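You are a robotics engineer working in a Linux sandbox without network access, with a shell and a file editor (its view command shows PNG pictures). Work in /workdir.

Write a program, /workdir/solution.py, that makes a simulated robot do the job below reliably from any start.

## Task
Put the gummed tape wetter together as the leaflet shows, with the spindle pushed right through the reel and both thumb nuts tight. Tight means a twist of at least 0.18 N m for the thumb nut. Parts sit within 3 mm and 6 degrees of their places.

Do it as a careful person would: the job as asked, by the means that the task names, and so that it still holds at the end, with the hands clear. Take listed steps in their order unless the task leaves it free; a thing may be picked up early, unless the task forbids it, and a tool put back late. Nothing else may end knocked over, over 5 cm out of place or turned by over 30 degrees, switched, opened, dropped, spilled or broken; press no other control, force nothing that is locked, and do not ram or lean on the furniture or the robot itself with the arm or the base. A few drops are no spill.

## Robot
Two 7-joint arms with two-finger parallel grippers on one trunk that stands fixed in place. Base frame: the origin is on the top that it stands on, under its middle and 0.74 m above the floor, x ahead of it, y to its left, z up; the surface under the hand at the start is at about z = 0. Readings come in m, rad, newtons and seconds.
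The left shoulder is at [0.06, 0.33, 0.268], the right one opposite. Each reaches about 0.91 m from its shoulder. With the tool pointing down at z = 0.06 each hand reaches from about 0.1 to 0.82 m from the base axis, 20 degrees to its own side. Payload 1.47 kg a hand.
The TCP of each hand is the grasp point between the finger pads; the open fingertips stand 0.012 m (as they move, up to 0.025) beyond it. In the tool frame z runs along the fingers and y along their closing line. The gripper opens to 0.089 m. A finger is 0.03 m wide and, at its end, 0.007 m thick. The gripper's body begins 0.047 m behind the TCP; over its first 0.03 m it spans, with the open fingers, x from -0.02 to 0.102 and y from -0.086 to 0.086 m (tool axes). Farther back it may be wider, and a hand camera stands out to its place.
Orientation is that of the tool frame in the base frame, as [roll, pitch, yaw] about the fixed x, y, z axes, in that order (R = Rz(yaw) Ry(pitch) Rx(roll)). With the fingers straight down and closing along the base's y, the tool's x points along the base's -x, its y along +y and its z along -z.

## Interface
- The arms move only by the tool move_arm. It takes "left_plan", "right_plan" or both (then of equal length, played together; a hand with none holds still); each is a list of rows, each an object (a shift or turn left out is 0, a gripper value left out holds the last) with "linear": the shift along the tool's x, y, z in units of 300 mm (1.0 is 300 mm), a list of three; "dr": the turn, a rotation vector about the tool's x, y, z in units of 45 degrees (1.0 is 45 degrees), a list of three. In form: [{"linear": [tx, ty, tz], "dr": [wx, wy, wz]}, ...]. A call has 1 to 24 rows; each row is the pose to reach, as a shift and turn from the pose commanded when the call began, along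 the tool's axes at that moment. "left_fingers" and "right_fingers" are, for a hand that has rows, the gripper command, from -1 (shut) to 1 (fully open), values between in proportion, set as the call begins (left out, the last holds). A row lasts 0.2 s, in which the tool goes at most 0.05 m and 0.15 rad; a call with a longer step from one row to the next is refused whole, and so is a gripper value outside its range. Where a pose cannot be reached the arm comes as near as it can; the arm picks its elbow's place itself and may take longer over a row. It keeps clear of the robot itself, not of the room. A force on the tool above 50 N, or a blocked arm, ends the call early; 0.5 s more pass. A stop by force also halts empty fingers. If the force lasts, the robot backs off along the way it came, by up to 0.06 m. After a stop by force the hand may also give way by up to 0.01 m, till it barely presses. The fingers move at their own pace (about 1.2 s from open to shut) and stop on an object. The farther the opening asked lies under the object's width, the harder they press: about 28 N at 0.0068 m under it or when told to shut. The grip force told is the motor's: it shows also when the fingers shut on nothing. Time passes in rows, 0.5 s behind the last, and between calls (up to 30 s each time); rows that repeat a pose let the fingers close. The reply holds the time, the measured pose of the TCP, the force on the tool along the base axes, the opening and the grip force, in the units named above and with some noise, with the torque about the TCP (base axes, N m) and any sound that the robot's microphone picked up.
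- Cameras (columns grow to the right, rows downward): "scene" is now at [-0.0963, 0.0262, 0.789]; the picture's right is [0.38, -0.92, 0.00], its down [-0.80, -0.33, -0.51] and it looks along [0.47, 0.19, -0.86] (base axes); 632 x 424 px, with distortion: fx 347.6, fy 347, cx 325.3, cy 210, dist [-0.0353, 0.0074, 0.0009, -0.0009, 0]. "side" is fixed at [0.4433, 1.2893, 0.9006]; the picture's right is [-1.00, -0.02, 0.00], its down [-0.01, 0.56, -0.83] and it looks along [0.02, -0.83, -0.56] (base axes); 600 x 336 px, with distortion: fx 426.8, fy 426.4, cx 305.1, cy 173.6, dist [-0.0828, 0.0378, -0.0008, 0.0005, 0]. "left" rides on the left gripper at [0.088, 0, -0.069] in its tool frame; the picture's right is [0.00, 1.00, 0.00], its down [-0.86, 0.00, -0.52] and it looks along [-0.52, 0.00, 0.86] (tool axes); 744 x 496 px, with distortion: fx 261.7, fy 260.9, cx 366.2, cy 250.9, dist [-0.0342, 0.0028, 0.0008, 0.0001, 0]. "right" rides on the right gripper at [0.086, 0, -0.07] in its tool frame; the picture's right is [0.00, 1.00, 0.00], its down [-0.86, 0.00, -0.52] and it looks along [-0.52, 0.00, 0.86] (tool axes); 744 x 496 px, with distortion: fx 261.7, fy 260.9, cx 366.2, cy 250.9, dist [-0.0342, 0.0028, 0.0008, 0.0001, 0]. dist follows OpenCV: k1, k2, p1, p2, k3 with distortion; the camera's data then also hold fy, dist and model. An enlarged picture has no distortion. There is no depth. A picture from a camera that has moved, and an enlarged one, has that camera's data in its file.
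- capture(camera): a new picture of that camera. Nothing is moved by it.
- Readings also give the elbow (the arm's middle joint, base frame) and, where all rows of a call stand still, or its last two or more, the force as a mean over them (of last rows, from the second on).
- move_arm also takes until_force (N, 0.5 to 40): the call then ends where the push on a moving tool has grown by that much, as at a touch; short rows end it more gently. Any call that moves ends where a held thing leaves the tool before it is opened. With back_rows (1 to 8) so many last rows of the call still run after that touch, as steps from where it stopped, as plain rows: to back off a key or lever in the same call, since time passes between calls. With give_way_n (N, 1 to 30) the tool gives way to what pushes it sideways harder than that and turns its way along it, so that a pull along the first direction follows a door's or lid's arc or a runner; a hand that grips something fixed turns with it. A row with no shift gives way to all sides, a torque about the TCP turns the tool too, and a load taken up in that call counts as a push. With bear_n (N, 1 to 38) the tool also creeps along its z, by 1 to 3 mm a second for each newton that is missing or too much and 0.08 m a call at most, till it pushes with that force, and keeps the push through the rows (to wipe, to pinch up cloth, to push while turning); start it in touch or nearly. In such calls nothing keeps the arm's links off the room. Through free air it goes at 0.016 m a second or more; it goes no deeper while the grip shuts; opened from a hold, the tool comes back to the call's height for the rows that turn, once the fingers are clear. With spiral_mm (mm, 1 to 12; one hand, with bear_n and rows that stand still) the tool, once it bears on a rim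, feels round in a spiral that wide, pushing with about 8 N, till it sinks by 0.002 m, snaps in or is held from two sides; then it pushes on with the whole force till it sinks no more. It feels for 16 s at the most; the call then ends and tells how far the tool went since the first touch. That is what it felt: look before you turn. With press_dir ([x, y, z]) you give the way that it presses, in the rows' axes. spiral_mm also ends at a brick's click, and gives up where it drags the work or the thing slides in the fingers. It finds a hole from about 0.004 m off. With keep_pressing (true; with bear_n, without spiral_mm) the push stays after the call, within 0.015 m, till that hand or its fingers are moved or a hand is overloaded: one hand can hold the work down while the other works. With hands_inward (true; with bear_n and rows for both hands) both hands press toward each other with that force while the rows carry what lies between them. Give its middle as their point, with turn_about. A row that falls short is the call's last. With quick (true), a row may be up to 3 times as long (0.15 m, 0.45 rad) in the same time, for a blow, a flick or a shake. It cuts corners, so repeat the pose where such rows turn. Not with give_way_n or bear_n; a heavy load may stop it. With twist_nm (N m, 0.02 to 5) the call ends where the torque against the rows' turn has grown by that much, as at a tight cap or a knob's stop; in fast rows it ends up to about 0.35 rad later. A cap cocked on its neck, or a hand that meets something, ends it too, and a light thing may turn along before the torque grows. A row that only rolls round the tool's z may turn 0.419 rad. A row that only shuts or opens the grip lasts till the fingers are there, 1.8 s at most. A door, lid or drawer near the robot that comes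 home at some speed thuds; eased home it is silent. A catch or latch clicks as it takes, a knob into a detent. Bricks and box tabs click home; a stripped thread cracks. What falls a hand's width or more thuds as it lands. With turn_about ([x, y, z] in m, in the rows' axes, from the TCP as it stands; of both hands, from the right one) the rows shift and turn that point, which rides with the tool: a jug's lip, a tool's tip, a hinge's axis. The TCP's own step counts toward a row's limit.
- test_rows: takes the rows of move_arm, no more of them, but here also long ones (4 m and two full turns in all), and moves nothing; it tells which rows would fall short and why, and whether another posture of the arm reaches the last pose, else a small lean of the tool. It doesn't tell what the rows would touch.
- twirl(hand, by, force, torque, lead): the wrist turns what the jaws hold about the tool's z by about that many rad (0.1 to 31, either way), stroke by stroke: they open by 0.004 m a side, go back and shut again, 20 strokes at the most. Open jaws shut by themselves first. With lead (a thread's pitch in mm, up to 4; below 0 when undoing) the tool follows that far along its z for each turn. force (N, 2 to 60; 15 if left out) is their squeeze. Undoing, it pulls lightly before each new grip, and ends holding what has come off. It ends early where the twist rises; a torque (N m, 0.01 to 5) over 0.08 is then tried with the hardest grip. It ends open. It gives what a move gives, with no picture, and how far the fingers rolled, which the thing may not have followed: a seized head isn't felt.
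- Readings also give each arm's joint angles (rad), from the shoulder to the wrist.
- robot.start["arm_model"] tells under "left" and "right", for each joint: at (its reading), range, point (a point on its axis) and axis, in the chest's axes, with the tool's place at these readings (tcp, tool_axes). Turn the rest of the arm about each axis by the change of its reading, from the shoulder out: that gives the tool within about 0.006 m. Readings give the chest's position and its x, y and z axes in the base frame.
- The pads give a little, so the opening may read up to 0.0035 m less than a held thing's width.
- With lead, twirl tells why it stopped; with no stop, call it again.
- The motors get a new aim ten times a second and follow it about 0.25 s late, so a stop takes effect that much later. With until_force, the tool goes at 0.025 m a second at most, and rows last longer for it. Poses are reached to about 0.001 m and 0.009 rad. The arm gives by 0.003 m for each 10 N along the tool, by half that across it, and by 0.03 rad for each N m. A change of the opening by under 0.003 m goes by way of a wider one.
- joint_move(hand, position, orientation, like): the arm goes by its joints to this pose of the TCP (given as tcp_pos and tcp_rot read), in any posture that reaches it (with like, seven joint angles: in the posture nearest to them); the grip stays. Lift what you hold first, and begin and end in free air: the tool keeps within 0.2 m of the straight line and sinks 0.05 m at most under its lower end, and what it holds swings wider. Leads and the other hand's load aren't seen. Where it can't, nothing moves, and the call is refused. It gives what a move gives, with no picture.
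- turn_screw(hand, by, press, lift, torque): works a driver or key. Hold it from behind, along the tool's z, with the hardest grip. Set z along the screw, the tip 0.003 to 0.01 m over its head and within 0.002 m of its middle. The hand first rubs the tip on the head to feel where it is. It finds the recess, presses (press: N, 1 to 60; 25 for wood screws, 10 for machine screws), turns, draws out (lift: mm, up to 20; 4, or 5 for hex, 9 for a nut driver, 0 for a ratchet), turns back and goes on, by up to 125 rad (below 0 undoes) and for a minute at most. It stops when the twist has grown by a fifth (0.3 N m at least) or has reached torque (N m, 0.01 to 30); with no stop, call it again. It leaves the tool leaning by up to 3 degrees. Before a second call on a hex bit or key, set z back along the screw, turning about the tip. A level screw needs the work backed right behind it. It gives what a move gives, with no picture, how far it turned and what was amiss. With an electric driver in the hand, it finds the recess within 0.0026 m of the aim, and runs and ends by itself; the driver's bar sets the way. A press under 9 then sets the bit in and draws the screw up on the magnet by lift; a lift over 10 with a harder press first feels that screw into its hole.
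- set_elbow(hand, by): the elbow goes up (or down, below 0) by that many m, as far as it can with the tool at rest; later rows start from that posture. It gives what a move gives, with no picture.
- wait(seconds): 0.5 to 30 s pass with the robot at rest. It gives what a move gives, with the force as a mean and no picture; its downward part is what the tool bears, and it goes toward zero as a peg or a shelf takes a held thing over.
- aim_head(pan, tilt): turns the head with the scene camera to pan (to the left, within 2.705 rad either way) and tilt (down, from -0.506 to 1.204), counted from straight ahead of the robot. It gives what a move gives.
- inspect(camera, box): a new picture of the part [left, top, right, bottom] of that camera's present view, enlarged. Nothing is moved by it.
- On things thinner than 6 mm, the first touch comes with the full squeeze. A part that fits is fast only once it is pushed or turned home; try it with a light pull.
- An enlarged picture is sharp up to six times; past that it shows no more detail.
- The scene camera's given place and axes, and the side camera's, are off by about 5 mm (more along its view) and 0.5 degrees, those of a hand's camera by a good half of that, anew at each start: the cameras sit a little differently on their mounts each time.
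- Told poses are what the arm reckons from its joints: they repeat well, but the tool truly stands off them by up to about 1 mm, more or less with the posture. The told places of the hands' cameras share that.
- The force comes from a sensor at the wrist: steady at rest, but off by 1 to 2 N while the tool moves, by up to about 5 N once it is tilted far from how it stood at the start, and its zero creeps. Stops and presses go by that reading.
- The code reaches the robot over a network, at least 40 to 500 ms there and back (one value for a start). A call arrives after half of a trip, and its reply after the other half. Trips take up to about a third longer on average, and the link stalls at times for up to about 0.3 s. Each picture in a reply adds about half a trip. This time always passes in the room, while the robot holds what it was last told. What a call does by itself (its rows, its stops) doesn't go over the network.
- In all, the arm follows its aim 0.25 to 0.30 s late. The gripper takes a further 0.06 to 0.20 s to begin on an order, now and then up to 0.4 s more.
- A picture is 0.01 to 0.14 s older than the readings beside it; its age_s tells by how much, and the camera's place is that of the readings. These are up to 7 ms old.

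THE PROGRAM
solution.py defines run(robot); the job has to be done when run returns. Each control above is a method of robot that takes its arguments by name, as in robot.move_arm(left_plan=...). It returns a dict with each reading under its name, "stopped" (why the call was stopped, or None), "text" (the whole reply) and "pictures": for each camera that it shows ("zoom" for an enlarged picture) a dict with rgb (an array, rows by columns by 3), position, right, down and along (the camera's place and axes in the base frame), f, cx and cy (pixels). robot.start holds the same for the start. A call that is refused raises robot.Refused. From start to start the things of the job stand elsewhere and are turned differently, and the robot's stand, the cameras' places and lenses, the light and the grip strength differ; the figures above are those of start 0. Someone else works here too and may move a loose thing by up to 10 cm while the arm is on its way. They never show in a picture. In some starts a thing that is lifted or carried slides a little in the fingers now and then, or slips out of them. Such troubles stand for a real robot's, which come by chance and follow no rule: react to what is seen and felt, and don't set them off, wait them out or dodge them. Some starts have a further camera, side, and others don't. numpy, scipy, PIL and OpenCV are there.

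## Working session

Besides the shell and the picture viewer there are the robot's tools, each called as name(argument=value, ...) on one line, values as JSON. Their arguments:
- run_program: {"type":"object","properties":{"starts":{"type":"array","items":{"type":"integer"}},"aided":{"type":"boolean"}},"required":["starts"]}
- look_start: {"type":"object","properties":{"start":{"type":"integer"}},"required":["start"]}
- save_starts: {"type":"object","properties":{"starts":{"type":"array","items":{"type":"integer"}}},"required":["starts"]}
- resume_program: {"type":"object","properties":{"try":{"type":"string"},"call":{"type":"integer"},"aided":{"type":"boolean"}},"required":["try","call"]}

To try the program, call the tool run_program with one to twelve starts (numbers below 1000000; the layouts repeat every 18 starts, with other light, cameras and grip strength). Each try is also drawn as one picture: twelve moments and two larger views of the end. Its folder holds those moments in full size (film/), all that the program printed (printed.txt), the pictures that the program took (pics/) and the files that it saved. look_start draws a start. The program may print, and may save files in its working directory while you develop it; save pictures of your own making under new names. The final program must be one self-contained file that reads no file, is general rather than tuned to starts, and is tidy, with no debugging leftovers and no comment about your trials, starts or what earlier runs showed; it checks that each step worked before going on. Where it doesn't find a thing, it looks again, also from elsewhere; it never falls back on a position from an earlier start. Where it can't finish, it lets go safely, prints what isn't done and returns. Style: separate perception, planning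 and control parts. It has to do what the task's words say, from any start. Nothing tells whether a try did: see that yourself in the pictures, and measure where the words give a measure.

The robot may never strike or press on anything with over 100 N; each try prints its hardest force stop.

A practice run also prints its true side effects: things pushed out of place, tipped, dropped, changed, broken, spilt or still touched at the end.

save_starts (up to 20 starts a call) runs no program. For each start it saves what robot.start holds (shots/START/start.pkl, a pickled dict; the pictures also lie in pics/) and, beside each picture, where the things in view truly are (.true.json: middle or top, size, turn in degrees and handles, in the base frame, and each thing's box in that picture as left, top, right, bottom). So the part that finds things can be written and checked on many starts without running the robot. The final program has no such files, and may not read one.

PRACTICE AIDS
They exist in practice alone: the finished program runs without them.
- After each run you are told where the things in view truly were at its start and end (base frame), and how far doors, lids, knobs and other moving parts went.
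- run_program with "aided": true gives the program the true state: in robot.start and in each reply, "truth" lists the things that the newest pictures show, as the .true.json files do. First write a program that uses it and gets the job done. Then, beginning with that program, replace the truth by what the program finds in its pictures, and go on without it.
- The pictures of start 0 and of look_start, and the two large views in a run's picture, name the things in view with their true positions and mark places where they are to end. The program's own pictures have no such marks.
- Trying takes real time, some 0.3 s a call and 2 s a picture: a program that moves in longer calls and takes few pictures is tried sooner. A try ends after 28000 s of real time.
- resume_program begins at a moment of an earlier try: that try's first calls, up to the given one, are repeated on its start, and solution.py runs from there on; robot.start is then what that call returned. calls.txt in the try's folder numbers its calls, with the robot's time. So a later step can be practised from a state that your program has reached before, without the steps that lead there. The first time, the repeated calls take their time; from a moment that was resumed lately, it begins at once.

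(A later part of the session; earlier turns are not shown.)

run_program(starts=[93,94,95,96,97,98,99,100,101,103,107,109])

```text
start 93: the program ran to its end; ended at 766 s after 423 calls; force stops 0; side effects: none; picture: runs/035_start93/film.png
truly, at the start (base frame, m): tape wetter frame middle [0.317, -0.174, 0.048], turned -48.0 degrees; gummed tape reel middle [0.147, 0.115, 0.068], turned -33.0 degrees; reel spindle middle [0.061, -0.085, 0.013], turned -74.0 degrees; water trough middle [0.38, -0.057, 0.011], turned 32.0 degrees; wetting roller middle [0.685, -0.602, 0.02], turned -142.0 degrees; guide roller middle [0.559, -0.421, 0.031], turned -70.0 degrees; pressure roller middle [0.746, -0.425, 0.012], turned 98.0 degrees; guide roller middle [0.599, -0.529, 0.031], turned -70.0 degrees; tear bar middle [0.197, -0.211, 0.005], turned 30.0 degrees; thumb nut middle [0.334, -0.372, 0.008], turned 78.0 degrees; thumb nut middle [0.326, -0.448, 0.008], turned 30.0 degrees; leaflet middle [0.556, 0.023, 0.133], turned -47.0 degrees; roller rack middle [0.567, -0.441, 0.018], turned -70.0 degrees; reel holder middle [0.169, 0.101, 0.02], turned -33.0 degrees
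truly, at the end (base frame, m): tape wetter frame middle [0.317, -0.174, 0.048], turned -48.0 degrees; gummed tape reel middle [0.245, -0.091, 0.074], turned -48.0 degrees; reel spindle middle [0.23, -0.104, 0.074], turned -48.0 degrees; water trough middle [0.344, -0.204, 0.023], turned 132.0 degrees; wetting roller middle [0.343, -0.203, 0.042], turned -48.0 degrees; guide roller middle [0.308, -0.165, 0.06], turned -48.0 degrees; pressure roller middle [0.344, -0.204, 0.074], turned 132.0 degrees; guide roller middle [0.378, -0.242, 0.06], turned -48.0 degrees; tear bar middle [0.415, -0.283, 0.054], turned -48.0 degrees; thumb nut middle [0.439, -0.262, 0.066], turned 26.0 degrees; thumb nut middle [0.393, -0.304, 0.066], turned -49.0 degrees; roller rack middle [0.567, -0.442, 0.018], turned -70.0 degrees; leaflet middle [0.556, 0.023, 0.133], turned -47.0 degrees
The tape wetter is together, and both thumb nuts are tight.

start 94: the program ran to its end; ended at 1686 s after 808 calls; force stops 0; side effects: wetter nut on the floor; picture: runs/035_start94/film.png
truly, at the start (base frame, m): tape wetter frame middle [0.392, -0.126, 0.048], turned -40.0 degrees; gummed tape reel middle [0.147, 0.108, 0.068], turned -28.0 degrees; reel spindle middle [0.14, -0.012, 0.013], turned -135.0 degrees; water trough middle [0.249, -0.161, 0.011], turned 86.0 degrees; wetting roller middle [0.653, -0.332, 0.02], turned 86.0 degrees; guide roller middle [0.566, -0.446, 0.031], turned -85.0 degrees; pressure roller middle [0.345, -0.413, 0.012], turned 163.0 degrees; guide roller middle [0.576, -0.561, 0.031], turned -85.0 degrees; tear bar middle [0.122, -0.112, 0.005], turned -8.0 degrees; thumb nut middle [0.233, -0.361, 0.008], turned -18.0 degrees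; thumb nut middle [0.328, -0.457, 0.008], turned -173.0 degrees; leaflet middle [0.632, -0.071, 0.133], turned -46.0 degrees; roller rack middle [0.568, -0.468, 0.018], turned -85.0 degrees; reel holder middle [0.17, 0.096, 0.02], turned -28.0 degrees
truly, at the end (base frame, m): tape wetter frame middle [0.392, -0.126, 0.048], turned -40.0 degrees; gummed tape reel middle [0.309, -0.053, 0.074], turned -40.0 degrees; reel spindle middle [0.296, -0.068, 0.075], turned -40.0 degrees; water trough middle [0.423, -0.152, 0.023], turned 140.0 degrees; wetting roller middle [0.422, -0.152, 0.042], turned 140.0 degrees; guide roller middle [0.382, -0.118, 0.06], turned -40.0 degrees; pressure roller middle [0.422, -0.151, 0.074], turned -40.0 degrees; guide roller middle [0.462, -0.185, 0.06], turned -40.0 degrees; tear bar middle [0.504, -0.221, 0.054], turned -40.0 degrees; thumb nut middle [0.298, 0.001, -0.732], turned 163.0 degrees; thumb nut middle [0.484, -0.244, 0.066], turned 32.0 degrees; roller rack middle [0.568, -0.47, 0.018], turned -85.0 degrees
Setback: the spindle has slipped out of the fingers.
Setback: the thumb nut has slipped out of the fingers.
Setback: joint_move was refused: it found no way there; nothing moved.
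Setback: joint_move was refused: it found no way there; nothing moved.
Setback: joint_move was refused: it found no way there; nothing moved.
Setback: the thumb nut has slipped out of the fingers.
Setback: the thumb nut was not found.
Setback: the thumb nut cannot be taken where it seems to be.
Setback: the thumb nut was not found.
Setback: the thumb nut was not found.
Not done: thumb nut.

start 95: the program ran to its end; ended at 728 s after 439 calls; force stops 0; side effects: none; picture: runs/035_start95/film.png
truly, at the start (base frame, m): tape wetter frame middle [0.457, -0.15, 0.048], turned -38.0 degrees; gummed tape reel middle [0.135, 0.068, 0.068], turned -53.0 degrees; reel spindle middle [0.255, 0.008, 0.017], turned 126.0 degrees; water trough middle [0.357, -0.339, 0.011], turned -161.0 degrees; wetting roller middle [0.753, -0.294, 0.02], turned -70.0 degrees; guide roller middle [0.62, -0.412, 0.031], turned -37.0 degrees; pressure roller middle [0.769, -0.528, 0.012], turned -65.0 degrees; guide roller middle [0.711, -0.482, 0.031], turned -37.0 degrees; tear bar middle [0.232, -0.306, 0.005], turned 177.0 degrees; thumb nut middle [0.428, -0.305, 0.008], turned 173.0 degrees; thumb nut middle [0.374, -0.416, 0.008], turned -173.0 degrees; leaflet middle [0.605, 0.011, 0.133], turned -49.0 degrees; roller rack middle [0.637, -0.425, 0.018], turned -37.0 degrees
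truly, at the end (base frame, m): tape wetter frame middle [0.457, -0.15, 0.048], turned -38.0 degrees; gummed tape reel middle [0.372, -0.081, 0.074], turned -38.0 degrees; reel spindle middle [0.36, -0.096, 0.074], turned -38.0 degrees; water trough middle [0.489, -0.175, 0.023], turned 142.0 degrees; wetting roller middle [0.489, -0.175, 0.042], turned -38.0 degrees; guide roller middle [0.53, -0.206, 0.06], turned -38.0 degrees; pressure roller middle [0.489, -0.174, 0.074], turned -38.0 degrees; guide roller middle [0.448, -0.142, 0.06], turned -38.0 degrees; tear bar middle [0.574, -0.24, 0.054], turned -38.0 degrees; thumb nut middle [0.555, -0.264, 0.066], turned 130.0 degrees; thumb nut middle [0.593, -0.215, 0.066], turned -35.0 degrees; leaflet middle [0.605, 0.011, 0.133], turned -49.0 degrees; roller rack middle [0.638, -0.427, 0.018], turned -37.0 degrees
The tape wetter is together, and both thumb nuts are tight.

start 96: the program ran to its end; ended at 973 s after 469 calls; force stops 0; side effects: none; picture: runs/035_start96/film.png
truly, at the start (base frame, m): tape wetter frame middle [0.346, -0.218, 0.048], turned -37.0 degrees; gummed tape reel middle [0.147, 0.146, 0.068], turned -22.0 degrees; reel spindle middle [0.124, -0.015, 0.013], turned -105.0 degrees; water trough middle [0.157, -0.211, 0.011], turned -2.0 degrees; wetting roller middle [0.244, -0.43, 0.024], turned -77.0 degrees; guide roller middle [0.579, -0.395, 0.031], turned -45.0 degrees; pressure roller middle [0.735, -0.457, 0.012], turned 55.0 degrees; guide roller middle [0.66, -0.476, 0.031], turned -45.0 degrees; tear bar middle [0.204, -0.428, 0.005], turned 41.0 degrees; thumb nut middle [0.351, -0.486, 0.008], turned 153.0 degrees; thumb nut middle [0.48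, -0.432, 0.008], turned -122.0 degrees; leaflet middle [0.521, -0.082, 0.133], turned -38.0 degrees; roller rack middle [0.594, -0.41, 0.018], turned -45.0 degrees; reel holder middle [0.171, 0.137, 0.02], turned -22.0 degrees
truly, at the end (base frame, m): tape wetter frame middle [0.346, -0.218, 0.048], turned -37.0 degrees; gummed tape reel middle [0.259, -0.15, 0.074], turned -37.0 degrees; reel spindle middle [0.247, -0.166, 0.074], turned -37.0 degrees; water trough middle [0.377, -0.242, 0.023], turned 143.0 degrees; wetting roller middle [0.377, -0.242, 0.042], turned -37.0 degrees; guide roller middle [0.337, -0.21, 0.06], turned -37.0 degrees; pressure roller middle [0.378, -0.242, 0.074], turned 143.0 degrees; guide roller middle [0.42, -0.274, 0.06], turned -37.0 degrees; tear bar middle [0.464, -0.306, 0.054], turned 143.0 degrees; thumb nut middle [0.444, -0.331, 0.066], turned -32.0 degrees; thumb nut middle [0.482, -0.282, 0.066], turned -159.0 degrees; leaflet middle [0.521, -0.082, 0.133], turned -38.0 degrees; roller rack middle [0.595, -0.411, 0.018], turned -45.0 degrees; reel holder middle [0.171, 0.137, 0.02], turned -22.0 degrees
The tape wetter is together, and both thumb nuts are tight.

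start 97: the program ran to its end; ended at 1164 s after 594 calls; force stops 0; side effects: none; picture: runs/035_start97/film.png
truly, at the start (base frame, m): tape wetter frame middle [0.4, 0.202, 0.048], turned -135.0 degrees; gummed tape reel middle [0.58, 0.559, 0.068], turned -110.0 degrees; reel spindle middle [0.419, 0.62, 0.013], turned -50.0 degrees; water trough middle [0.346, 0.324, 0.011], turned 43.0 degrees; wetting roller middle [0.429, 0.082, 0.02], turned 87.0 degrees; guide roller middle [0.149, -0.023, 0.031], turned -146.0 degrees; pressure roller middle [0.14, 0.201, 0.012], turned 91.0 degrees; guide roller middle [0.054, -0.088, 0.031], turned -146.0 degrees; tear bar middle [0.182, 0.274, 0.005], turned 16.0 degrees; thumb nut middle [0.246, 0.223, 0.008], turned 172.0 degrees; thumb nut middle [0.224, 0.083, 0.008], turned -27.0 degrees; reel holder middle [0.571, 0.534, 0.02], turned -110.0 degrees; leaflet middle [0.611, 0.03, 0.133], turned -136.0 degrees; roller rack middle [0.131, -0.035, 0.018], turned -146.0 degrees
truly, at the end (base frame, m): tape wetter frame middle [0.4, 0.201, 0.048], turned -135.0 degrees; gummed tape reel middle [0.479, 0.278, 0.074], turned -135.0 degrees; reel spindle middle [0.465, 0.292, 0.074], turned -45.0 degrees; water trough middle [0.371, 0.173, 0.023], turned -135.0 degrees; wetting roller middle [0.371, 0.173, 0.042], turned -135.0 degrees; guide roller middle [0.408, 0.211, 0.06], turned -135.0 degrees; pressure roller middle [0.371, 0.174, 0.074], turned 45.0 degrees; guide roller middle [0.334, 0.137, 0.06], turned -135.0 degrees; tear bar middle [0.295, 0.098, 0.054], turned 45.0 degrees; thumb nut middle [0.274, 0.119, 0.066], turned 157.0 degrees; thumb nut middle [0.318, 0.076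, 0.066], turned -57.0 degrees; leaflet middle [0.611, 0.03, 0.133], turned -136.0 degrees; roller rack middle [0.13, -0.036, 0.018], turned -146.0 degrees
Setback: the spindle has slipped out of the fingers.
Setback: the trough is caught 4 mm before its seat.
Setback: the trough is caught 8 mm before its seat.
Setback: the trough has to be found again.
Setback: the trough is caught 4 mm before its seat.
Setback: the trough is caught 4 mm before its seat.
Setback: the trough has to be found again.
The tape wetter is together, and both thumb nuts are tight.

start 98: the program ran to its end; ended at 881 s after 507 calls; force stops 0; side effects: none; picture: runs/035_start98/film.png
truly, at the start (base frame, m): tape wetter frame middle [0.304, -0.275, 0.048], turned 37.0 degrees; gummed tape reel middle [0.194, 0.089, 0.068], turned -45.0 degrees; reel spindle middle [0.367, 0.083, 0.013], turned 175.0 degrees; water trough middle [0.183, -0.155, 0.011], turned -135.0 degrees; wetting roller middle [0.773, -0.423, 0.02], turned -106.0 degrees; guide roller middle [0.572, -0.481, 0.031], turned -25.0 degrees; pressure roller middle [0.308, -0.452, 0.012], turned -151.0 degrees; guide roller middle [0.676, -0.53, 0.031], turned -25.0 degrees; tear bar middle [0.538, -0.233, 0.005], turned 94.0 degrees; thumb nut middle [0.382, -0.399, 0.008], turned -70.0 degrees; thumb nut middle [0.485, -0.38, 0.008], turned -148.0 degrees; leaflet middle [0.659, -0.072, 0.133], turned -56.0 degrees; roller rack middle [0.591, -0.49, 0.018], turned -25.0 degrees; reel holder middle [0.212, 0.071, 0.02], turned -45.0 degrees
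truly, at the end (base frame, m): tape wetter frame middle [0.304, -0.275, 0.048], turned 37.0 degrees; gummed tape reel middle [0.216, -0.34, 0.074], turned -143.0 degrees; reel spindle middle [0.228, -0.356, 0.074], turned 37.0 degrees; water trough middle [0.336, -0.252, 0.023], turned -143.0 degrees; wetting roller middle [0.336, -0.251, 0.042], turned -143.0 degrees; guide roller middle [0.294, -0.282, 0.06], turned 37.0 degrees; pressure roller middle [0.336, -0.251, 0.074], turned -143.0 degrees; guide roller middle [0.377, -0.22, 0.06], turned -143.0 degrees; tear bar middle [0.422, -0.186, 0.054], turned 37.0 degrees; thumb nut middle [0.44, -0.211, 0.066], turned 53.0 degrees; thumb nut middle [0.402, -0.162, 0.066], turned -172.0 degrees; leaflet middle [0.659, -0.072, 0.133], turned -56.0 degrees; roller rack middle [0.591, -0.49, 0.018], turned -25.0 degrees; reel holder middle [0.212, 0.071, 0.02], turned -45.0 degrees
Setback: the reel has slipped out of the fingers.
Setback: the reel cannot be fitted as it is held.
Setback: the reel has to be found again.
Setback: the tear bar has slipped out of the fingers.
The tape wetter is together, and both thumb nuts are tight.

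start 99: the program ran to its end; ended at 783 s after 458 calls; force stops 0; side effects: none; picture: runs/035_start99/film.png
truly, at the start (base frame, m): tape wetter frame middle [0.364, 0.123, 0.048], turned 43.0 degrees; gummed tape reel middle [0.714, 0.355, 0.068], turned -142.0 degrees; reel spindle middle [0.512, 0.359, 0.013], turned 63.0 degrees; water trough middle [0.534, 0.111, 0.011], turned -90.0 degrees; wetting roller middle [0.342, -0.103, 0.02], turned -119.0 degrees; guide roller middle [0.161, -0.122, 0.031], turned -157.0 degrees; pressure roller middle [0.222, 0.083, 0.012], turned 159.0 degrees; guide roller middle [0.055, -0.167, 0.031], turned -157.0 degrees; tear bar middle [0.186, 0.289, 0.005], turned -173.0 degrees; thumb nut middle [0.213, 0.197, 0.008], turned -26.0 degrees; thumb nut middle [0.148, 0.116, 0.008], turned -16.0 degrees; leaflet middle [0.602, -0.059, 0.133], turned -135.0 degrees; roller rack middle [0.141, -0.13, 0.018], turned -157.0 degrees; reel holder middle [0.693, 0.339, 0.02], turned -142.0 degrees
truly, at the end (base frame, m): tape wetter frame middle [0.364, 0.123, 0.048], turned 43.0 degrees; gummed tape reel middle [0.283, 0.049, 0.074], turned 43.0 degrees; reel spindle middle [0.296, 0.035, 0.074], turned 43.0 degrees; water trough middle [0.393, 0.151, 0.023], turned 43.0 degrees; wetting roller middle [0.393, 0.15, 0.042], turned 43.0 degrees; guide roller middle [0.355, 0.115, 0.06], turned -137.0 degrees; pressure roller middle [0.394, 0.151, 0.074], turned 43.0 degrees; guide roller middle [0.431, 0.187, 0.06], turned 43.0 degrees; tear bar middle [0.472, 0.224, 0.054], turned -137.0 degrees; thumb nut middle [0.493, 0.201, 0.066], turned 170.0 degrees; thumb nut middle [0.45, 0.246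, 0.066], turned -5.0 degrees; leaflet middle [0.602, -0.059, 0.133], turned -135.0 degrees
The tape wetter is together, and both thumb nuts are tight.

start 100: the program ran to its end; ended at 754 s after 494 calls; force stops 0; side effects: none; picture: runs/035_start100/film.png
truly, at the start (base frame, m): tape wetter frame middle [0.43, 0.147, 0.048], turned -132.0 degrees; gummed tape reel middle [0.573, 0.484, 0.068], turned -100.0 degrees; reel spindle middle [0.673, 0.328, 0.013], turned 76.0 degrees; water trough middle [0.334, 0.383, 0.011], turned 99.0 degrees; wetting roller middle [0.263, -0.074, 0.02], turned 112.0 degrees; guide roller middle [0.171, -0.013, 0.031], turned -135.0 degrees; pressure roller middle [0.139, 0.136, 0.012], turned 35.0 degrees; guide roller middle [0.09, -0.094, 0.031], turned -135.0 degrees; tear bar middle [0.19, 0.197, 0.005], turned 139.0 degrees; thumb nut middle [0.254, 0.14, 0.008], turned -161.0 degrees; thumb nut middle [0.093, 0.059, 0.008], turned 53.0 degrees; leaflet middle [0.605, 0.028, 0.133], turned -134.0 degrees; reel holder middle [0.568, 0.459, 0.02], turned -100.0 degrees
truly, at the end (base frame, m): tape wetter frame middle [0.43, 0.147, 0.048], turned -132.0 degrees; gummed tape reel middle [0.505, 0.227, 0.074], turned -132.0 degrees; reel spindle middle [0.49, 0.24, 0.074], turned -132.0 degrees; water trough middle [0.402, 0.117, 0.023], turned 48.0 degrees; wetting roller middle [0.402, 0.117, 0.042], turned -132.0 degrees; guide roller middle [0.438, 0.156, 0.06], turned -132.0 degrees; pressure roller middle [0.403, 0.117, 0.074], turned 48.0 degrees; guide roller middle [0.368, 0.079, 0.06], turned -132.0 degrees; tear bar middle [0.332, 0.038, 0.054], turned 48.0 degrees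; thumb nut middle [0.308, 0.059, 0.066], turned -142.0 degrees; thumb nut middle [0.354, 0.017, 0.066], turned 68.0 degrees; leaflet middle [0.605, 0.028, 0.133], turned -134.0 degrees; taped trimmings bundle middle [0.255, -0.396, 0.016], turned -135.0 degrees; reel holder middle [0.568, 0.459, 0.02], turned -100.0 degrees; roller rack middle [0.154, -0.03, 0.018], turned -135.0 degrees
The tape wetter is together, and both thumb nuts are tight.

start 101: the program ran to its end; ended at 784 s after 482 calls; force stops 0; side effects: none; picture: runs/035_start101/film.png
truly, at the start (base frame, m): tape wetter frame middle [0.389, -0.196, 0.048], turned -42.0 degrees; gummed tape reel middle [0.191, 0.103, 0.068], turned -48.0 degrees; reel spindle middle [0.161, -0.147, 0.013], turned 122.0 degrees; water trough middle [0.46, -0.068, 0.011], turned 33.0 degrees; wetting roller middle [0.753, -0.563, 0.02], turned 104.0 degrees; guide roller middle [0.595, -0.427, 0.031], turned -56.0 degrees; pressure roller middle [0.752, -0.38, 0.012], turned -135.0 degrees; guide roller middle [0.66, -0.522, 0.031], turned -56.0 degrees; tear bar middle [0.262, -0.253, 0.005], turned -54.0 degrees; thumb nut middle [0.273, -0.332, 0.008], turned -80.0 degrees; thumb nut middle [0.429, -0.464, 0.008], turned 108.0 degrees; roller rack middle [0.608, -0.445, 0.018], turned -56.0 degrees; reel holder middle [0.208, 0.083, 0.02], turned -48.0 degrees; leaflet middle [0.611, 0.018, 0.133], turned -46.0 degrees
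truly, at the end (base frame, m): tape wetter frame middle [0.389, -0.196, 0.048], turned -42.0 degrees; gummed tape reel middle [0.308, -0.122, 0.074], turned -42.0 degrees; reel spindle middle [0.295, -0.136, 0.074], turned -42.0 degrees; water trough middle [0.42, -0.223, 0.023], turned -42.0 degrees; wetting roller middle [0.419, -0.223, 0.042], turned 138.0 degrees; guide roller middle [0.38, -0.188, 0.06], turned -42.0 degrees; pressure roller middle [0.419, -0.223, 0.074], turned 138.0 degrees; guide roller middle [0.458, -0.258, 0.06], turned -42.0 degrees; tear bar middle [0.5, -0.294, 0.054], turned 138.0 degrees; thumb nut middle [0.519, -0.271, 0.066], turned -179.0 degrees; thumb nut middle [0.478, -0.317, 0.066], turned 97.0 degrees; roller rack middle [0.608, -0.446, 0.018], turned -56.0 degrees; leaflet middle [0.611, 0.018, 0.133], turned -46.0 degrees
Setback: the pressure roller is not where it was.
The tape wetter is together, and both thumb nuts are tight.

start 103: the program ran to its end; ended at 811 s after 495 calls; force stops 0; side effects: none; picture: runs/035_start103/film.png
truly, at the start (base frame, m): tape wetter frame middle [0.443, 0.183, 0.048], turned -135.0 degrees; gummed tape reel middle [0.735, 0.396, 0.068], turned -105.0 degrees; reel spindle middle [0.664, 0.241, 0.013], turned -149.0 degrees; water trough middle [0.535, 0.435, 0.011], turned 10.0 degrees; wetting roller middle [0.156, 0.266, 0.02], turned 131.0 degrees; guide roller middle [0.201, 0.001, 0.031], turned -131.0 degrees; pressure roller middle [0.325, -0.066, 0.012], turned 160.0 degrees; guide roller middle [0.126, -0.085, 0.031], turned -131.0 degrees; tear bar middle [0.343, 0.264, 0.005], turned 26.0 degrees; thumb nut middle [0.237, 0.166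, 0.008], turned -146.0 degrees; thumb nut middle [0.115, 0.117, 0.008], turned 39.0 degrees; leaflet middle [0.628, -0.034, 0.133], turned -135.0 degrees; roller rack middle [0.187, -0.015, 0.018], turned -131.0 degrees
truly, at the end (base frame, m): tape wetter frame middle [0.443, 0.183, 0.048], turned -135.0 degrees; gummed tape reel middle [0.522, 0.259, 0.074], turned 45.0 degrees; reel spindle middle [0.508, 0.273, 0.074], turned -135.0 degrees; water trough middle [0.414, 0.155, 0.023], turned -135.0 degrees; wetting roller middle [0.414, 0.155, 0.042], turned -135.0 degrees; guide roller middle [0.377, 0.119, 0.06], turned -135.0 degrees; pressure roller middle [0.415, 0.155, 0.074], turned -135.0 degrees; guide roller middle [0.451, 0.192, 0.06], turned -135.0 degrees; tear bar middle [0.339, 0.079, 0.054], turned -135.0 degrees; thumb nut middle [0.317, 0.101, 0.066], turned -163.0 degrees; thumb nut middle [0.36, 0.057, 0.066], turned 111.0 degrees; leaflet middle [0.628, -0.034, 0.133], turned -135.0 degrees; roller rack middle [0.187, -0.016, 0.018], turned -131.0 degrees; taped trimmings bundle middle [0.29, -0.431, 0.016], turned -135.0 degrees
Setback: the spindle has slipped out of the fingers.
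Setback: the wetting roller has slipped out of the fingers.
The tape wetter is together, and both thumb nuts are tight.

start 107: the program ran to its end; ended at 662 s after 422 calls; force stops 0; side effects: none; picture: runs/035_start107/film.png
truly, at the start (base frame, m): tape wetter frame middle [0.265, 0.09, 0.048], turned 167.0 degrees; gummed tape reel middle [0.41, 0.336, 0.068], turned -71.0 degrees; reel spindle middle [0.495, 0.303, 0.016], turned 101.0 degrees; water trough middle [0.251, 0.279, 0.011], turned 107.0 degrees; wetting roller middle [0.489, -0.248, 0.02], turned 67.0 degrees; guide roller middle [0.389, -0.343, 0.031], turned -88.0 degrees; pressure roller middle [0.5, -0.126, 0.012], turned -170.0 degrees; guide roller middle [0.393, -0.458, 0.031], turned -88.0 degrees; tear bar middle [0.304, -0.093, 0.005], turned 169.0 degrees; thumb nut middle [0.177, -0.173, 0.008], turned 108.0 degrees; thumb nut middle [0.342, -0.2, 0.008], turned -68.0 degrees; roller rack middle [0.39, -0.364, 0.018], turned -88.0 degrees; reel holder middle [0.418, 0.311, 0.02], turned -71.0 degrees; leaflet middle [0.662, -0.022, 0.133], turned -92.0 degrees
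truly, at the end (base frame, m): tape wetter frame middle [0.265, 0.09, 0.048], turned 167.0 degrees; gummed tape reel middle [0.372, 0.064, 0.074], turned 167.0 degrees; reel spindle middle [0.377, 0.083, 0.074], turned 167.0 degrees; water trough middle [0.226, 0.099, 0.023], turned 167.0 degrees; wetting roller middle [0.226, 0.099, 0.042], turned 167.0 degrees; guide roller middle [0.277, 0.087, 0.06], turned -13.0 degrees; pressure roller middle [0.226, 0.097, 0.074], turned -12.0 degrees; guide roller middle [0.176, 0.109, 0.06], turned -13.0 degrees; tear bar middle [0.122, 0.121, 0.054], turned 168.0 degrees; thumb nut middle [0.115, 0.091, 0.066], turned -91.0 degrees; thumb nut middle [0.129, 0.152, 0.066], turned 125.0 degrees; roller rack middle [0.39, -0.366, 0.018], turned -89.0 degrees; taped trimmings bundle middle [0.71, -0.55, 0.016], turned -90.0 degrees
The tape wetter is together, and both thumb nuts are tight.

start 109: the program ran to its end; ended at 782 s after 474 calls; force stops 0; side effects: none; picture: runs/035_start109/film.png
truly, at the start (base frame, m): tape wetter frame middle [0.32, 0.225, 0.048], turned 134.0 degrees; gummed tape reel middle [0.56, 0.356, 0.068], turned -141.0 degrees; reel spindle middle [0.394, 0.46, 0.013], turned 127.0 degrees; water trough middle [0.325, 0.393, 0.011], turned -55.0 degrees; wetting roller middle [0.159, 0.195, 0.02], turned -35.0 degrees; guide roller middle [0.231, -0.043, 0.031], turned -139.0 degrees; pressure roller middle [0.034, -0.178, 0.012], turned -121.0 degrees; guide roller middle [0.145, -0.119, 0.031], turned -139.0 degrees; tear bar middle [0.252, 0.112, 0.005], turned -12.0 degrees; thumb nut middle [0.048, 0.113, 0.008], turned -31.0 degrees; thumb nut middle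 [0.123, -0.023, 0.008], turned 171.0 degrees; leaflet middle [0.567, 0.018, 0.133], turned -139.0 degrees; reel holder middle [0.54, 0.34, 0.02], turned -141.0 degrees; roller rack middle [0.215, -0.058, 0.018], turned -139.0 degrees
truly, at the end (base frame, m): tape wetter frame middle [0.32, 0.225, 0.048], turned 134.0 degrees; gummed tape reel middle [0.394, 0.144, 0.074], turned 134.0 degrees; reel spindle middle [0.409, 0.158, 0.074], turned -46.0 degrees; water trough middle [0.292, 0.253, 0.023], turned 134.0 degrees; wetting roller middle [0.292, 0.253, 0.042], turned -46.0 degrees; guide roller middle [0.328, 0.215, 0.06], turned -46.0 degrees; pressure roller middle [0.292, 0.254, 0.074], turned 134.0 degrees; guide roller middle [0.255, 0.291, 0.06], turned -46.0 degrees; tear bar middle [0.217, 0.332, 0.054], turned 134.0 degrees; thumb nut middle [0.24, 0.352, 0.066], turned 77.0 degrees; thumb nut middle [0.195, 0.309, 0.066], turned -56.0 degrees; reel holder middle [0.54, 0.34, 0.02], turned -141.0 degrees; leaflet middle [0.567, 0.018, 0.133], turned -139.0 degrees
Setback: the guide roller is not where it was.
The tape wetter is together, and both thumb nuts are tight.
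```

```bash
cd /workdir; ls; ls runs | tail -20; cmp solution.py tmp/solution_035.py && echo same; wc -l solution.py
```

```text
build.sh
dev
pics
runs
shots
solution.py
src
start0
tmp
031_start88
031_start89
031_start90
031_start91
031_start92
032_start89
033_start89
034_start91
035_start100
035_start101
035_start103
035_start107
035_start109
035_start93
035_start94
035_start95
035_start96
035_start97
035_start98
035_start99
same
2313 solution.py
```

```bash
cd /workdir; ls runs/035_start94 runs/035_start97; cat runs/035_start94/printed.txt; echo ------; cat runs/035_start97/printed.txt
```

```text
runs/035_start94:
calls.txt
film
film.png
pics
printed.txt
solution.py

runs/035_start97:
calls.txt
film
film.png
pics
printed.txt
solution.py
Setback: the spindle has slipped out of the fingers.
Setback: the thumb nut has slipped out of the fingers.
Setback: joint_move was refused: it found no way there; nothing moved.
Setback: joint_move was refused: it found no way there; nothing moved.
Setback: joint_move was refused: it found no way there; nothing moved.
Setback: the thumb nut has slipped out of the fingers.
Setback: the thumb nut was not found.
Setback: the thumb nut cannot be taken where it seems to be.
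Setback: the thumb nut was not found.
Setback: the thumb nut was not found.
Not done: thumb nut.
------
Setback: the spindle has slipped out of the fingers.
Setback: the trough is caught 4 mm before its seat.
Setback: the trough is caught 8 mm before its seat.
Setback: the trough has to be found again.
Setback: the trough is caught 4 mm before its seat.
Setback: the trough is caught 4 mm before its seat.
Setback: the trough has to be found again.
The tape wetter is together, and both thumb nuts are tight.
```

View /workdir/runs/035_start97/film.png

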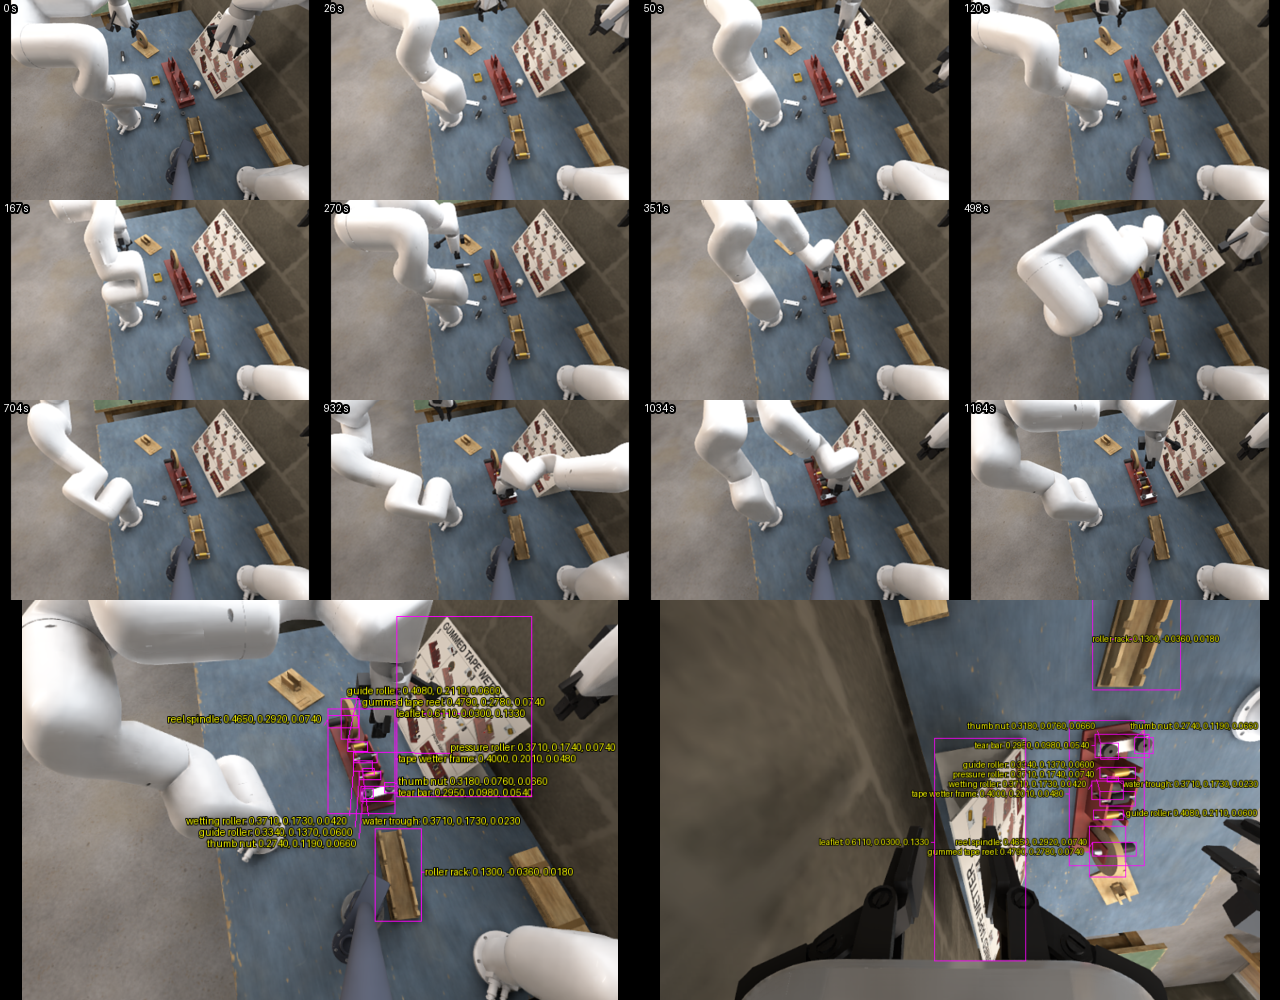

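View /workdir/runs/035_start94/film.png

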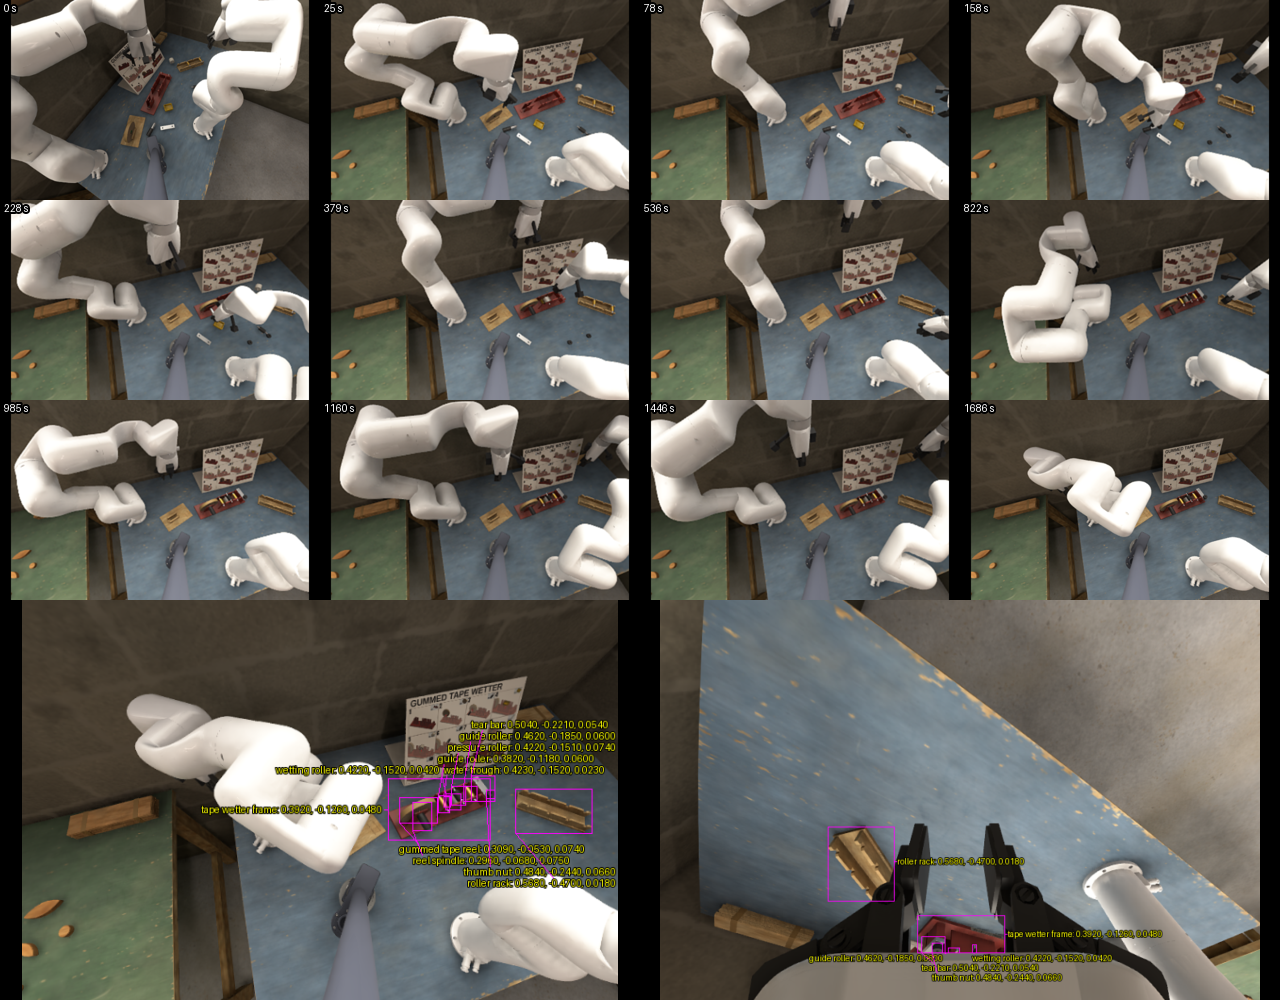

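```bash
cd /workdir; ls runs/035_start97/film runs/035_start94/film; ls runs/035_start94/pics | tail -60; tail -90 runs/035_start94/calls.txt | cut -c1-220
```

```text
runs/035_start94/film:
00_0s.png
01_25s.png
02_78s.png
03_158s.png
04_228s.png
05_379s.png
06_536s.png
07_822s.png
08_985s.png
09_1160s.png
10_1446s.png
11_1686s.png

runs/035_start97/film:
00_0s.png
01_26s.png
02_50s.png
03_120s.png
04_167s.png
05_270s.png
06_351s.png
07_498s.png
08_704s.png
09_932s.png
10_1034s.png
11_1164s.png
793_right.json
793_right.png
795_right.json
795_right.png
797_left.json
797_left.png
799_right.json
799_right.png
804_right.json
804_right.png
806_left.json
806_left.png
809_right.json
809_right.png
811_right.json
811_right.png
813_right.json
813_right.png
815_left.json
815_left.png
817_right.json
817_right.png
819_left.json
819_left.png
821_zoom.json
821_zoom.png
824_zoom.json
824_zoom.png
825_left.json
825_left.png
826_right.json
826_right.png
828_right.json
828_right.png
830_right.json
830_right.png
832_left.json
832_left.png
834_right.json
834_right.png
836_left.json
836_left.png
838_right.json
838_right.png
842_right.json
842_right.png
844_left.json
844_left.png
846_right.json
846_right.png
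848_right.json
848_right.png
850_zoom.json
850_zoom.png
854_zoom.json
854_zoom.png
860_zoom.json
860_zoom.png
864_zoom.json
864_zoom.png
709 1465.2 s joint_move
710 1468.1 s joint_move
711 1468.3 s capture
712 1472.9 s joint_move
713 1473.1 s capture
714 1479.5 s joint_move
715 1479.7 s capture
716 1486.1 s joint_move
717 1486.3 s capture
718 1488.3 s joint_move
719 1488.5 s capture
720 1491.1 s joint_move
721 1491.2 s capture
722 1499.1 s capture
723 1499.4 s capture
724 1503.5 s joint_move
725 1503.7 s capture
726 1505.7 s joint_move
727 1505.9 s capture
728 1507.6 s capture
729 1507.8 s capture
730 1511.5 s joint_move
731 1511.7 s capture
732 1514.6 s joint_move
733 1514.8 s capture
734 1519.5 s joint_move
735 1519.7 s capture
736 1521.4 s joint_move
737 1523.6 s joint_move
738 1525.6 s joint_move
739 1525.7 s capture
740 1529.3 s joint_move
741 1529.4 s capture
742 1532.9 s joint_move
743 1536.1 s joint_move
744 1536.2 s capture
745 1542.6 s joint_move
746 1542.8 s capture
747 1546.6 s joint_move
748 1546.8 s capture
749 1548.8 s joint_move
750 1549.0 s capture
751 1552.8 s joint_move
752 1553.0 s capture
753 1556.0 s joint_move
754 1556.1 s capture
755 1567.5 s joint_move
756 1567.6 s inspect
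757 1569.1 s joint_move
758 1574.7 s joint_move
759 1574.9 s inspect
760 1577.8 s capture
761 1578.0 s capture
762 1582.7 s joint_move
763 1582.8 s capture
764 1587.5 s joint_move
765 1587.7 s capture
766 1590.5 s joint_move
767 1590.7 s capture
768 1592.9 s joint_move
769 1593.0 s capture
770 1594.8 s joint_move
771 1594.9 s capture
772 1598.7 s joint_move
773 1598.9 s capture
774 1600.5 s joint_move
775 1605.0 s joint_move
776 1605.2 s capture
777 1609.3 s joint_move
778 1609.5 s capture
779 1611.6 s joint_move
780 1611.8 s capture
781 1615.6 s joint_move
782 1615.7 s capture
783 1647.5 s joint_move
784 1647.7 s inspect
785 1649.2 s joint_move
786 1654.5 s joint_move
787 1655.6 s joint_move
788 1655.8 s inspect
789 1668.9 s joint_move
790 1671.3 s joint_move
791 1673.1 s joint_move
792 1676.2 s joint_move
793 1679.1 s joint_move
794 1679.3 s inspect
795 1680.6 s joint_move
796 1684.3 s joint_move
797 1685.2 s joint_move
798 1685.4 s inspect
```

```bash
cd /workdir; ls runs/035_start97/pics | grep png | tail -30; echo; awk '$2>500 && $2<1000' runs/035_start94/calls.txt | cut -c1-200 | awk '{printf "%s %s %s | ", $1,$2,$4; if (NR%6==0) print ""}'; echo; ls runs/035_start94/pics | grep png | awk -F_ '$1>330 && $1<620' | tr '\n' ' '
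```

```text
408_left.png
409_zoom.png
413_left.png
414_zoom.png
419_left.png
420_zoom.png
425_zoom.png
427_zoom.png
432_right.png
433_zoom.png
436_right.png
437_zoom.png
444_right.png
445_zoom.png
450_zoom.png
454_zoom.png
461_right.png
462_zoom.png
464_right.png
465_zoom.png
549_right.png
550_zoom.png
554_zoom.png
556_zoom.png
563_left.png
564_zoom.png
566_left.png
567_zoom.png
641_left.png
642_zoom.png

274 500.5 move_arm | 275 502.2 joint_move | 276 504.9 joint_move | 277 506.0 joint_move | 278 506.1 capture | 279 506.4 inspect | 
280 507.7 move_arm | 281 508.6 move_arm | 282 508.8 capture | 283 509.0 inspect | 284 510.1 move_arm | 285 514.2 move_arm | 
286 515.5 move_arm | 287 517.3 move_arm | 288 517.5 capture | 289 517.7 inspect | 290 522.4 joint_move | 291 524.9 joint_move | 
292 526.2 move_arm | 293 526.4 inspect | 294 527.8 move_arm | 295 528.7 move_arm | 296 529.6 move_arm | 297 529.8 inspect | 
298 532.4 move_arm | 299 533.9 move_arm | 300 536.0 move_arm | 301 539.5 joint_move | 302 539.6 capture | 303 539.8 inspect | 
304 541.2 move_arm | 305 541.3 capture | 306 541.5 inspect | 307 542.6 move_arm | 308 543.5 move_arm | 309 544.4 move_arm | 
310 546.3 move_arm | 311 551.8 move_arm | 312 553.5 move_arm | 313 555.2 move_arm | 314 557.3 move_arm | 315 558.6 move_arm | 
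316 560.8 move_arm | 317 562.8 move_arm | 318 565.1 move_arm | 319 566.4 move_arm | 320 568.5 move_arm | 321 570.0 move_arm | 
322 572.2 move_arm | 323 573.7 move_arm | 324 575.8 move_arm | 325 577.5 move_arm | 326 579.6 move_arm | 327 580.9 move_arm | 
328 583.0 move_arm | 329 584.8 move_arm | 330 586.9 move_arm | 331 588.4 move_arm | 332 590.5 move_arm | 333 592.6 move_arm | 
334 594.7 move_arm | 335 596.2 move_arm | 336 598.3 move_arm | 337 600.4 move_arm | 338 602.5 move_arm | 339 604.0 move_arm | 
340 606.2 move_arm | 341 608.1 move_arm | 342 610.4 move_arm | 343 611.9 move_arm | 344 614.0 move_arm | 345 616.2 move_arm | 
346 618.3 move_arm | 347 619.6 move_arm | 348 621.7 move_arm | 349 623.6 move_arm | 350 626.0 move_arm | 351 627.3 move_arm | 
352 629.4 move_arm | 353 631.1 move_arm | 354 633.2 move_arm | 355 634.5 move_arm | 356 636.6 move_arm | 357 638.4 move_arm | 
358 640.7 move_arm | 359 642.2 move_arm | 360 644.4 move_arm | 361 646.2 move_arm | 362 648.3 move_arm | 363 649.8 move_arm | 
364 651.9 move_arm | 365 653.4 move_arm | 366 655.5 move_arm | 367 656.9 move_arm | 368 658.6 move_arm | 369 659.7 move_arm | 
370 661.4 move_arm | 371 662.9 move_arm | 372 663.9 move_arm | 373 664.8 move_arm | 374 665.7 move_arm | 375 666.6 move_arm | 
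376 667.5 move_arm | 377 668.8 move_arm | 378 670.3 move_arm | 379 670.4 capture | 380 670.7 inspect | 381 674.6 joint_move | 
382 678.1 joint_move | 383 679.2 move_arm | 384 679.4 inspect | 385 680.8 move_arm | 386 681.0 inspect | 387 683.6 move_arm | 
388 685.1 move_arm | 389 687.2 move_arm | 390 689.9 joint_move | 391 691.5 joint_move | 392 694.2 wait | 393 695.7 move_arm | 
394 695.9 capture | 395 696.1 capture | 396 701.0 joint_move | 397 703.8 joint_move | 398 703.9 capture | 399 706.8 joint_move | 
400 707.0 capture | 401 710.9 joint_move | 402 711.1 inspect | 403 712.3 joint_move | 404 715.4 joint_move | 405 716.4 joint_move | 
406 716.6 inspect | 407 721.1 joint_move | 408 724.1 joint_move | 409 726.2 move_arm | 410 726.4 inspect | 411 728.0 move_arm | 
412 728.1 inspect | 413 730.9 move_arm | 414 732.5 move_arm | 415 734.6 move_arm | 416 738.0 joint_move | 417 740.3 capture | 
418 740.5 capture | 419 744.2 joint_move | 420 749.0 joint_move | 421 749.1 capture | 422 752.0 joint_move | 423 752.2 capture | 
424 760.4 joint_move | 425 763.1 joint_move | 426 765.7 joint_move | 427 767.1 joint_move | 428 769.7 wait | 429 771.2 move_arm | 
430 771.4 capture | 431 771.6 capture | 432 773.9 joint_move | 433 776.5 joint_move | 434 776.6 capture | 435 780.4 joint_move | 
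436 780.6 capture | 437 784.2 joint_move | 438 784.3 inspect | 439 785.6 joint_move | 440 787.1 joint_move | 441 788.1 joint_move | 
442 788.3 inspect | 443 793.5 joint_move | 444 793.7 inspect | 445 800.0 joint_move | 446 802.3 joint_move | 447 802.5 inspect | 
448 809.4 joint_move | 449 813.6 joint_move | 450 813.7 inspect | 451 819.4 joint_move | 452 821.5 joint_move | 453 821.7 inspect | 
454 824.8 capture | 455 825.1 capture | 456 830.3 joint_move | 457 830.4 capture | 458 833.9 joint_move | 459 834.0 capture | 
460 836.4 joint_move | 461 836.5 capture | 462 838.5 joint_move | 463 838.7 capture | 464 840.8 joint_move | 465 840.9 capture | 
466 842.5 joint_move | 467 845.8 joint_move | 468 848.0 joint_move | 469 848.2 capture | 470 850.9 joint_move | 471 851.0 capture | 
472 852.8 joint_move | 473 858.2 joint_move | 474 858.3 capture | 475 860.8 joint_move | 476 860.9 capture | 477 866.5 joint_move | 
478 866.6 capture | 479 876.9 joint_move | 480 878.7 joint_move | 481 880.1 joint_move | 482 880.3 inspect | 483 882.5 joint_move | 
484 882.7 inspect | 485 888.0 joint_move | 486 889.0 joint_move | 487 889.1 inspect | 488 892.0 joint_move | 489 892.1 inspect | 
490 899.9 joint_move | 491 900.0 inspect | 492 903.1 joint_move | 493 935.6 joint_move | 494 937.9 joint_move | 495 940.2 joint_move | 
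496 941.5 joint_move | 497 943.7 joint_move | 498 946.0 joint_move | 499 946.2 inspect | 500 949.4 capture | 501 949.6 capture | 
502 952.5 joint_move | 503 952.7 capture | 504 957.4 joint_move | 505 957.5 capture | 506 960.5 joint_move | 507 963.1 joint_move | 
508 963.3 capture | 509 969.3 joint_move | 510 975.5 joint_move | 511 975.6 capture | 512 979.5 joint_move | 513 979.6 capture | 
514 985.2 joint_move | 515 985.4 capture | 516 988.7 joint_move | 517 990.8 joint_move | 518 990.9 capture | 519 994.4 joint_move | 
520 994.5 capture | 521 996.8 joint_move | 522 996.9 capture | 523 999.8 joint_move | 524 999.9 capture | 
332_zoom.png 338_right.png 339_zoom.png 341_right.png 342_zoom.png 419_right.png 420_zoom.png 424_zoom.png 426_zoom.png 434_left.png 435_right.png 439_right.png 441_right.png 443_zoom.png 447_zoom.png 451_zoom.png 453_zoom.png 468_left.png 469_right.png 472_right.png 474_right.png 482_left.png 483_right.png 486_left.png 489_left.png 491_zoom.png 495_zoom.png 497_zoom.png 500_zoom.png 503_zoom.png 507_zoom.png 508_left.png 509_right.png 511_right.png 513_left.png 515_right.png 517_left.png 519_right.png 523_right.png 525_left.png 528_left.png 530_right.png 533_right.png 537_zoom.png 539_zoom.png 542_zoom.png 544_zoom.png 546_zoom.png 555_zoom.png 556_left.png 557_right.png 559_right.png 561_right.png 564_right.png 567_left.png 569_right.png 572_left.png 575_right.png 577_right.png 579_right.png 581_left.png 585_left.png 587_right.png 593_zoom.png 597_zoom.png 598_left.png 599_right.png 602_right.png 604_right.png 606_right.png 607_left.png 608_right.png 610_right.png 614_left.png 616_right.png 619_right.png 
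```

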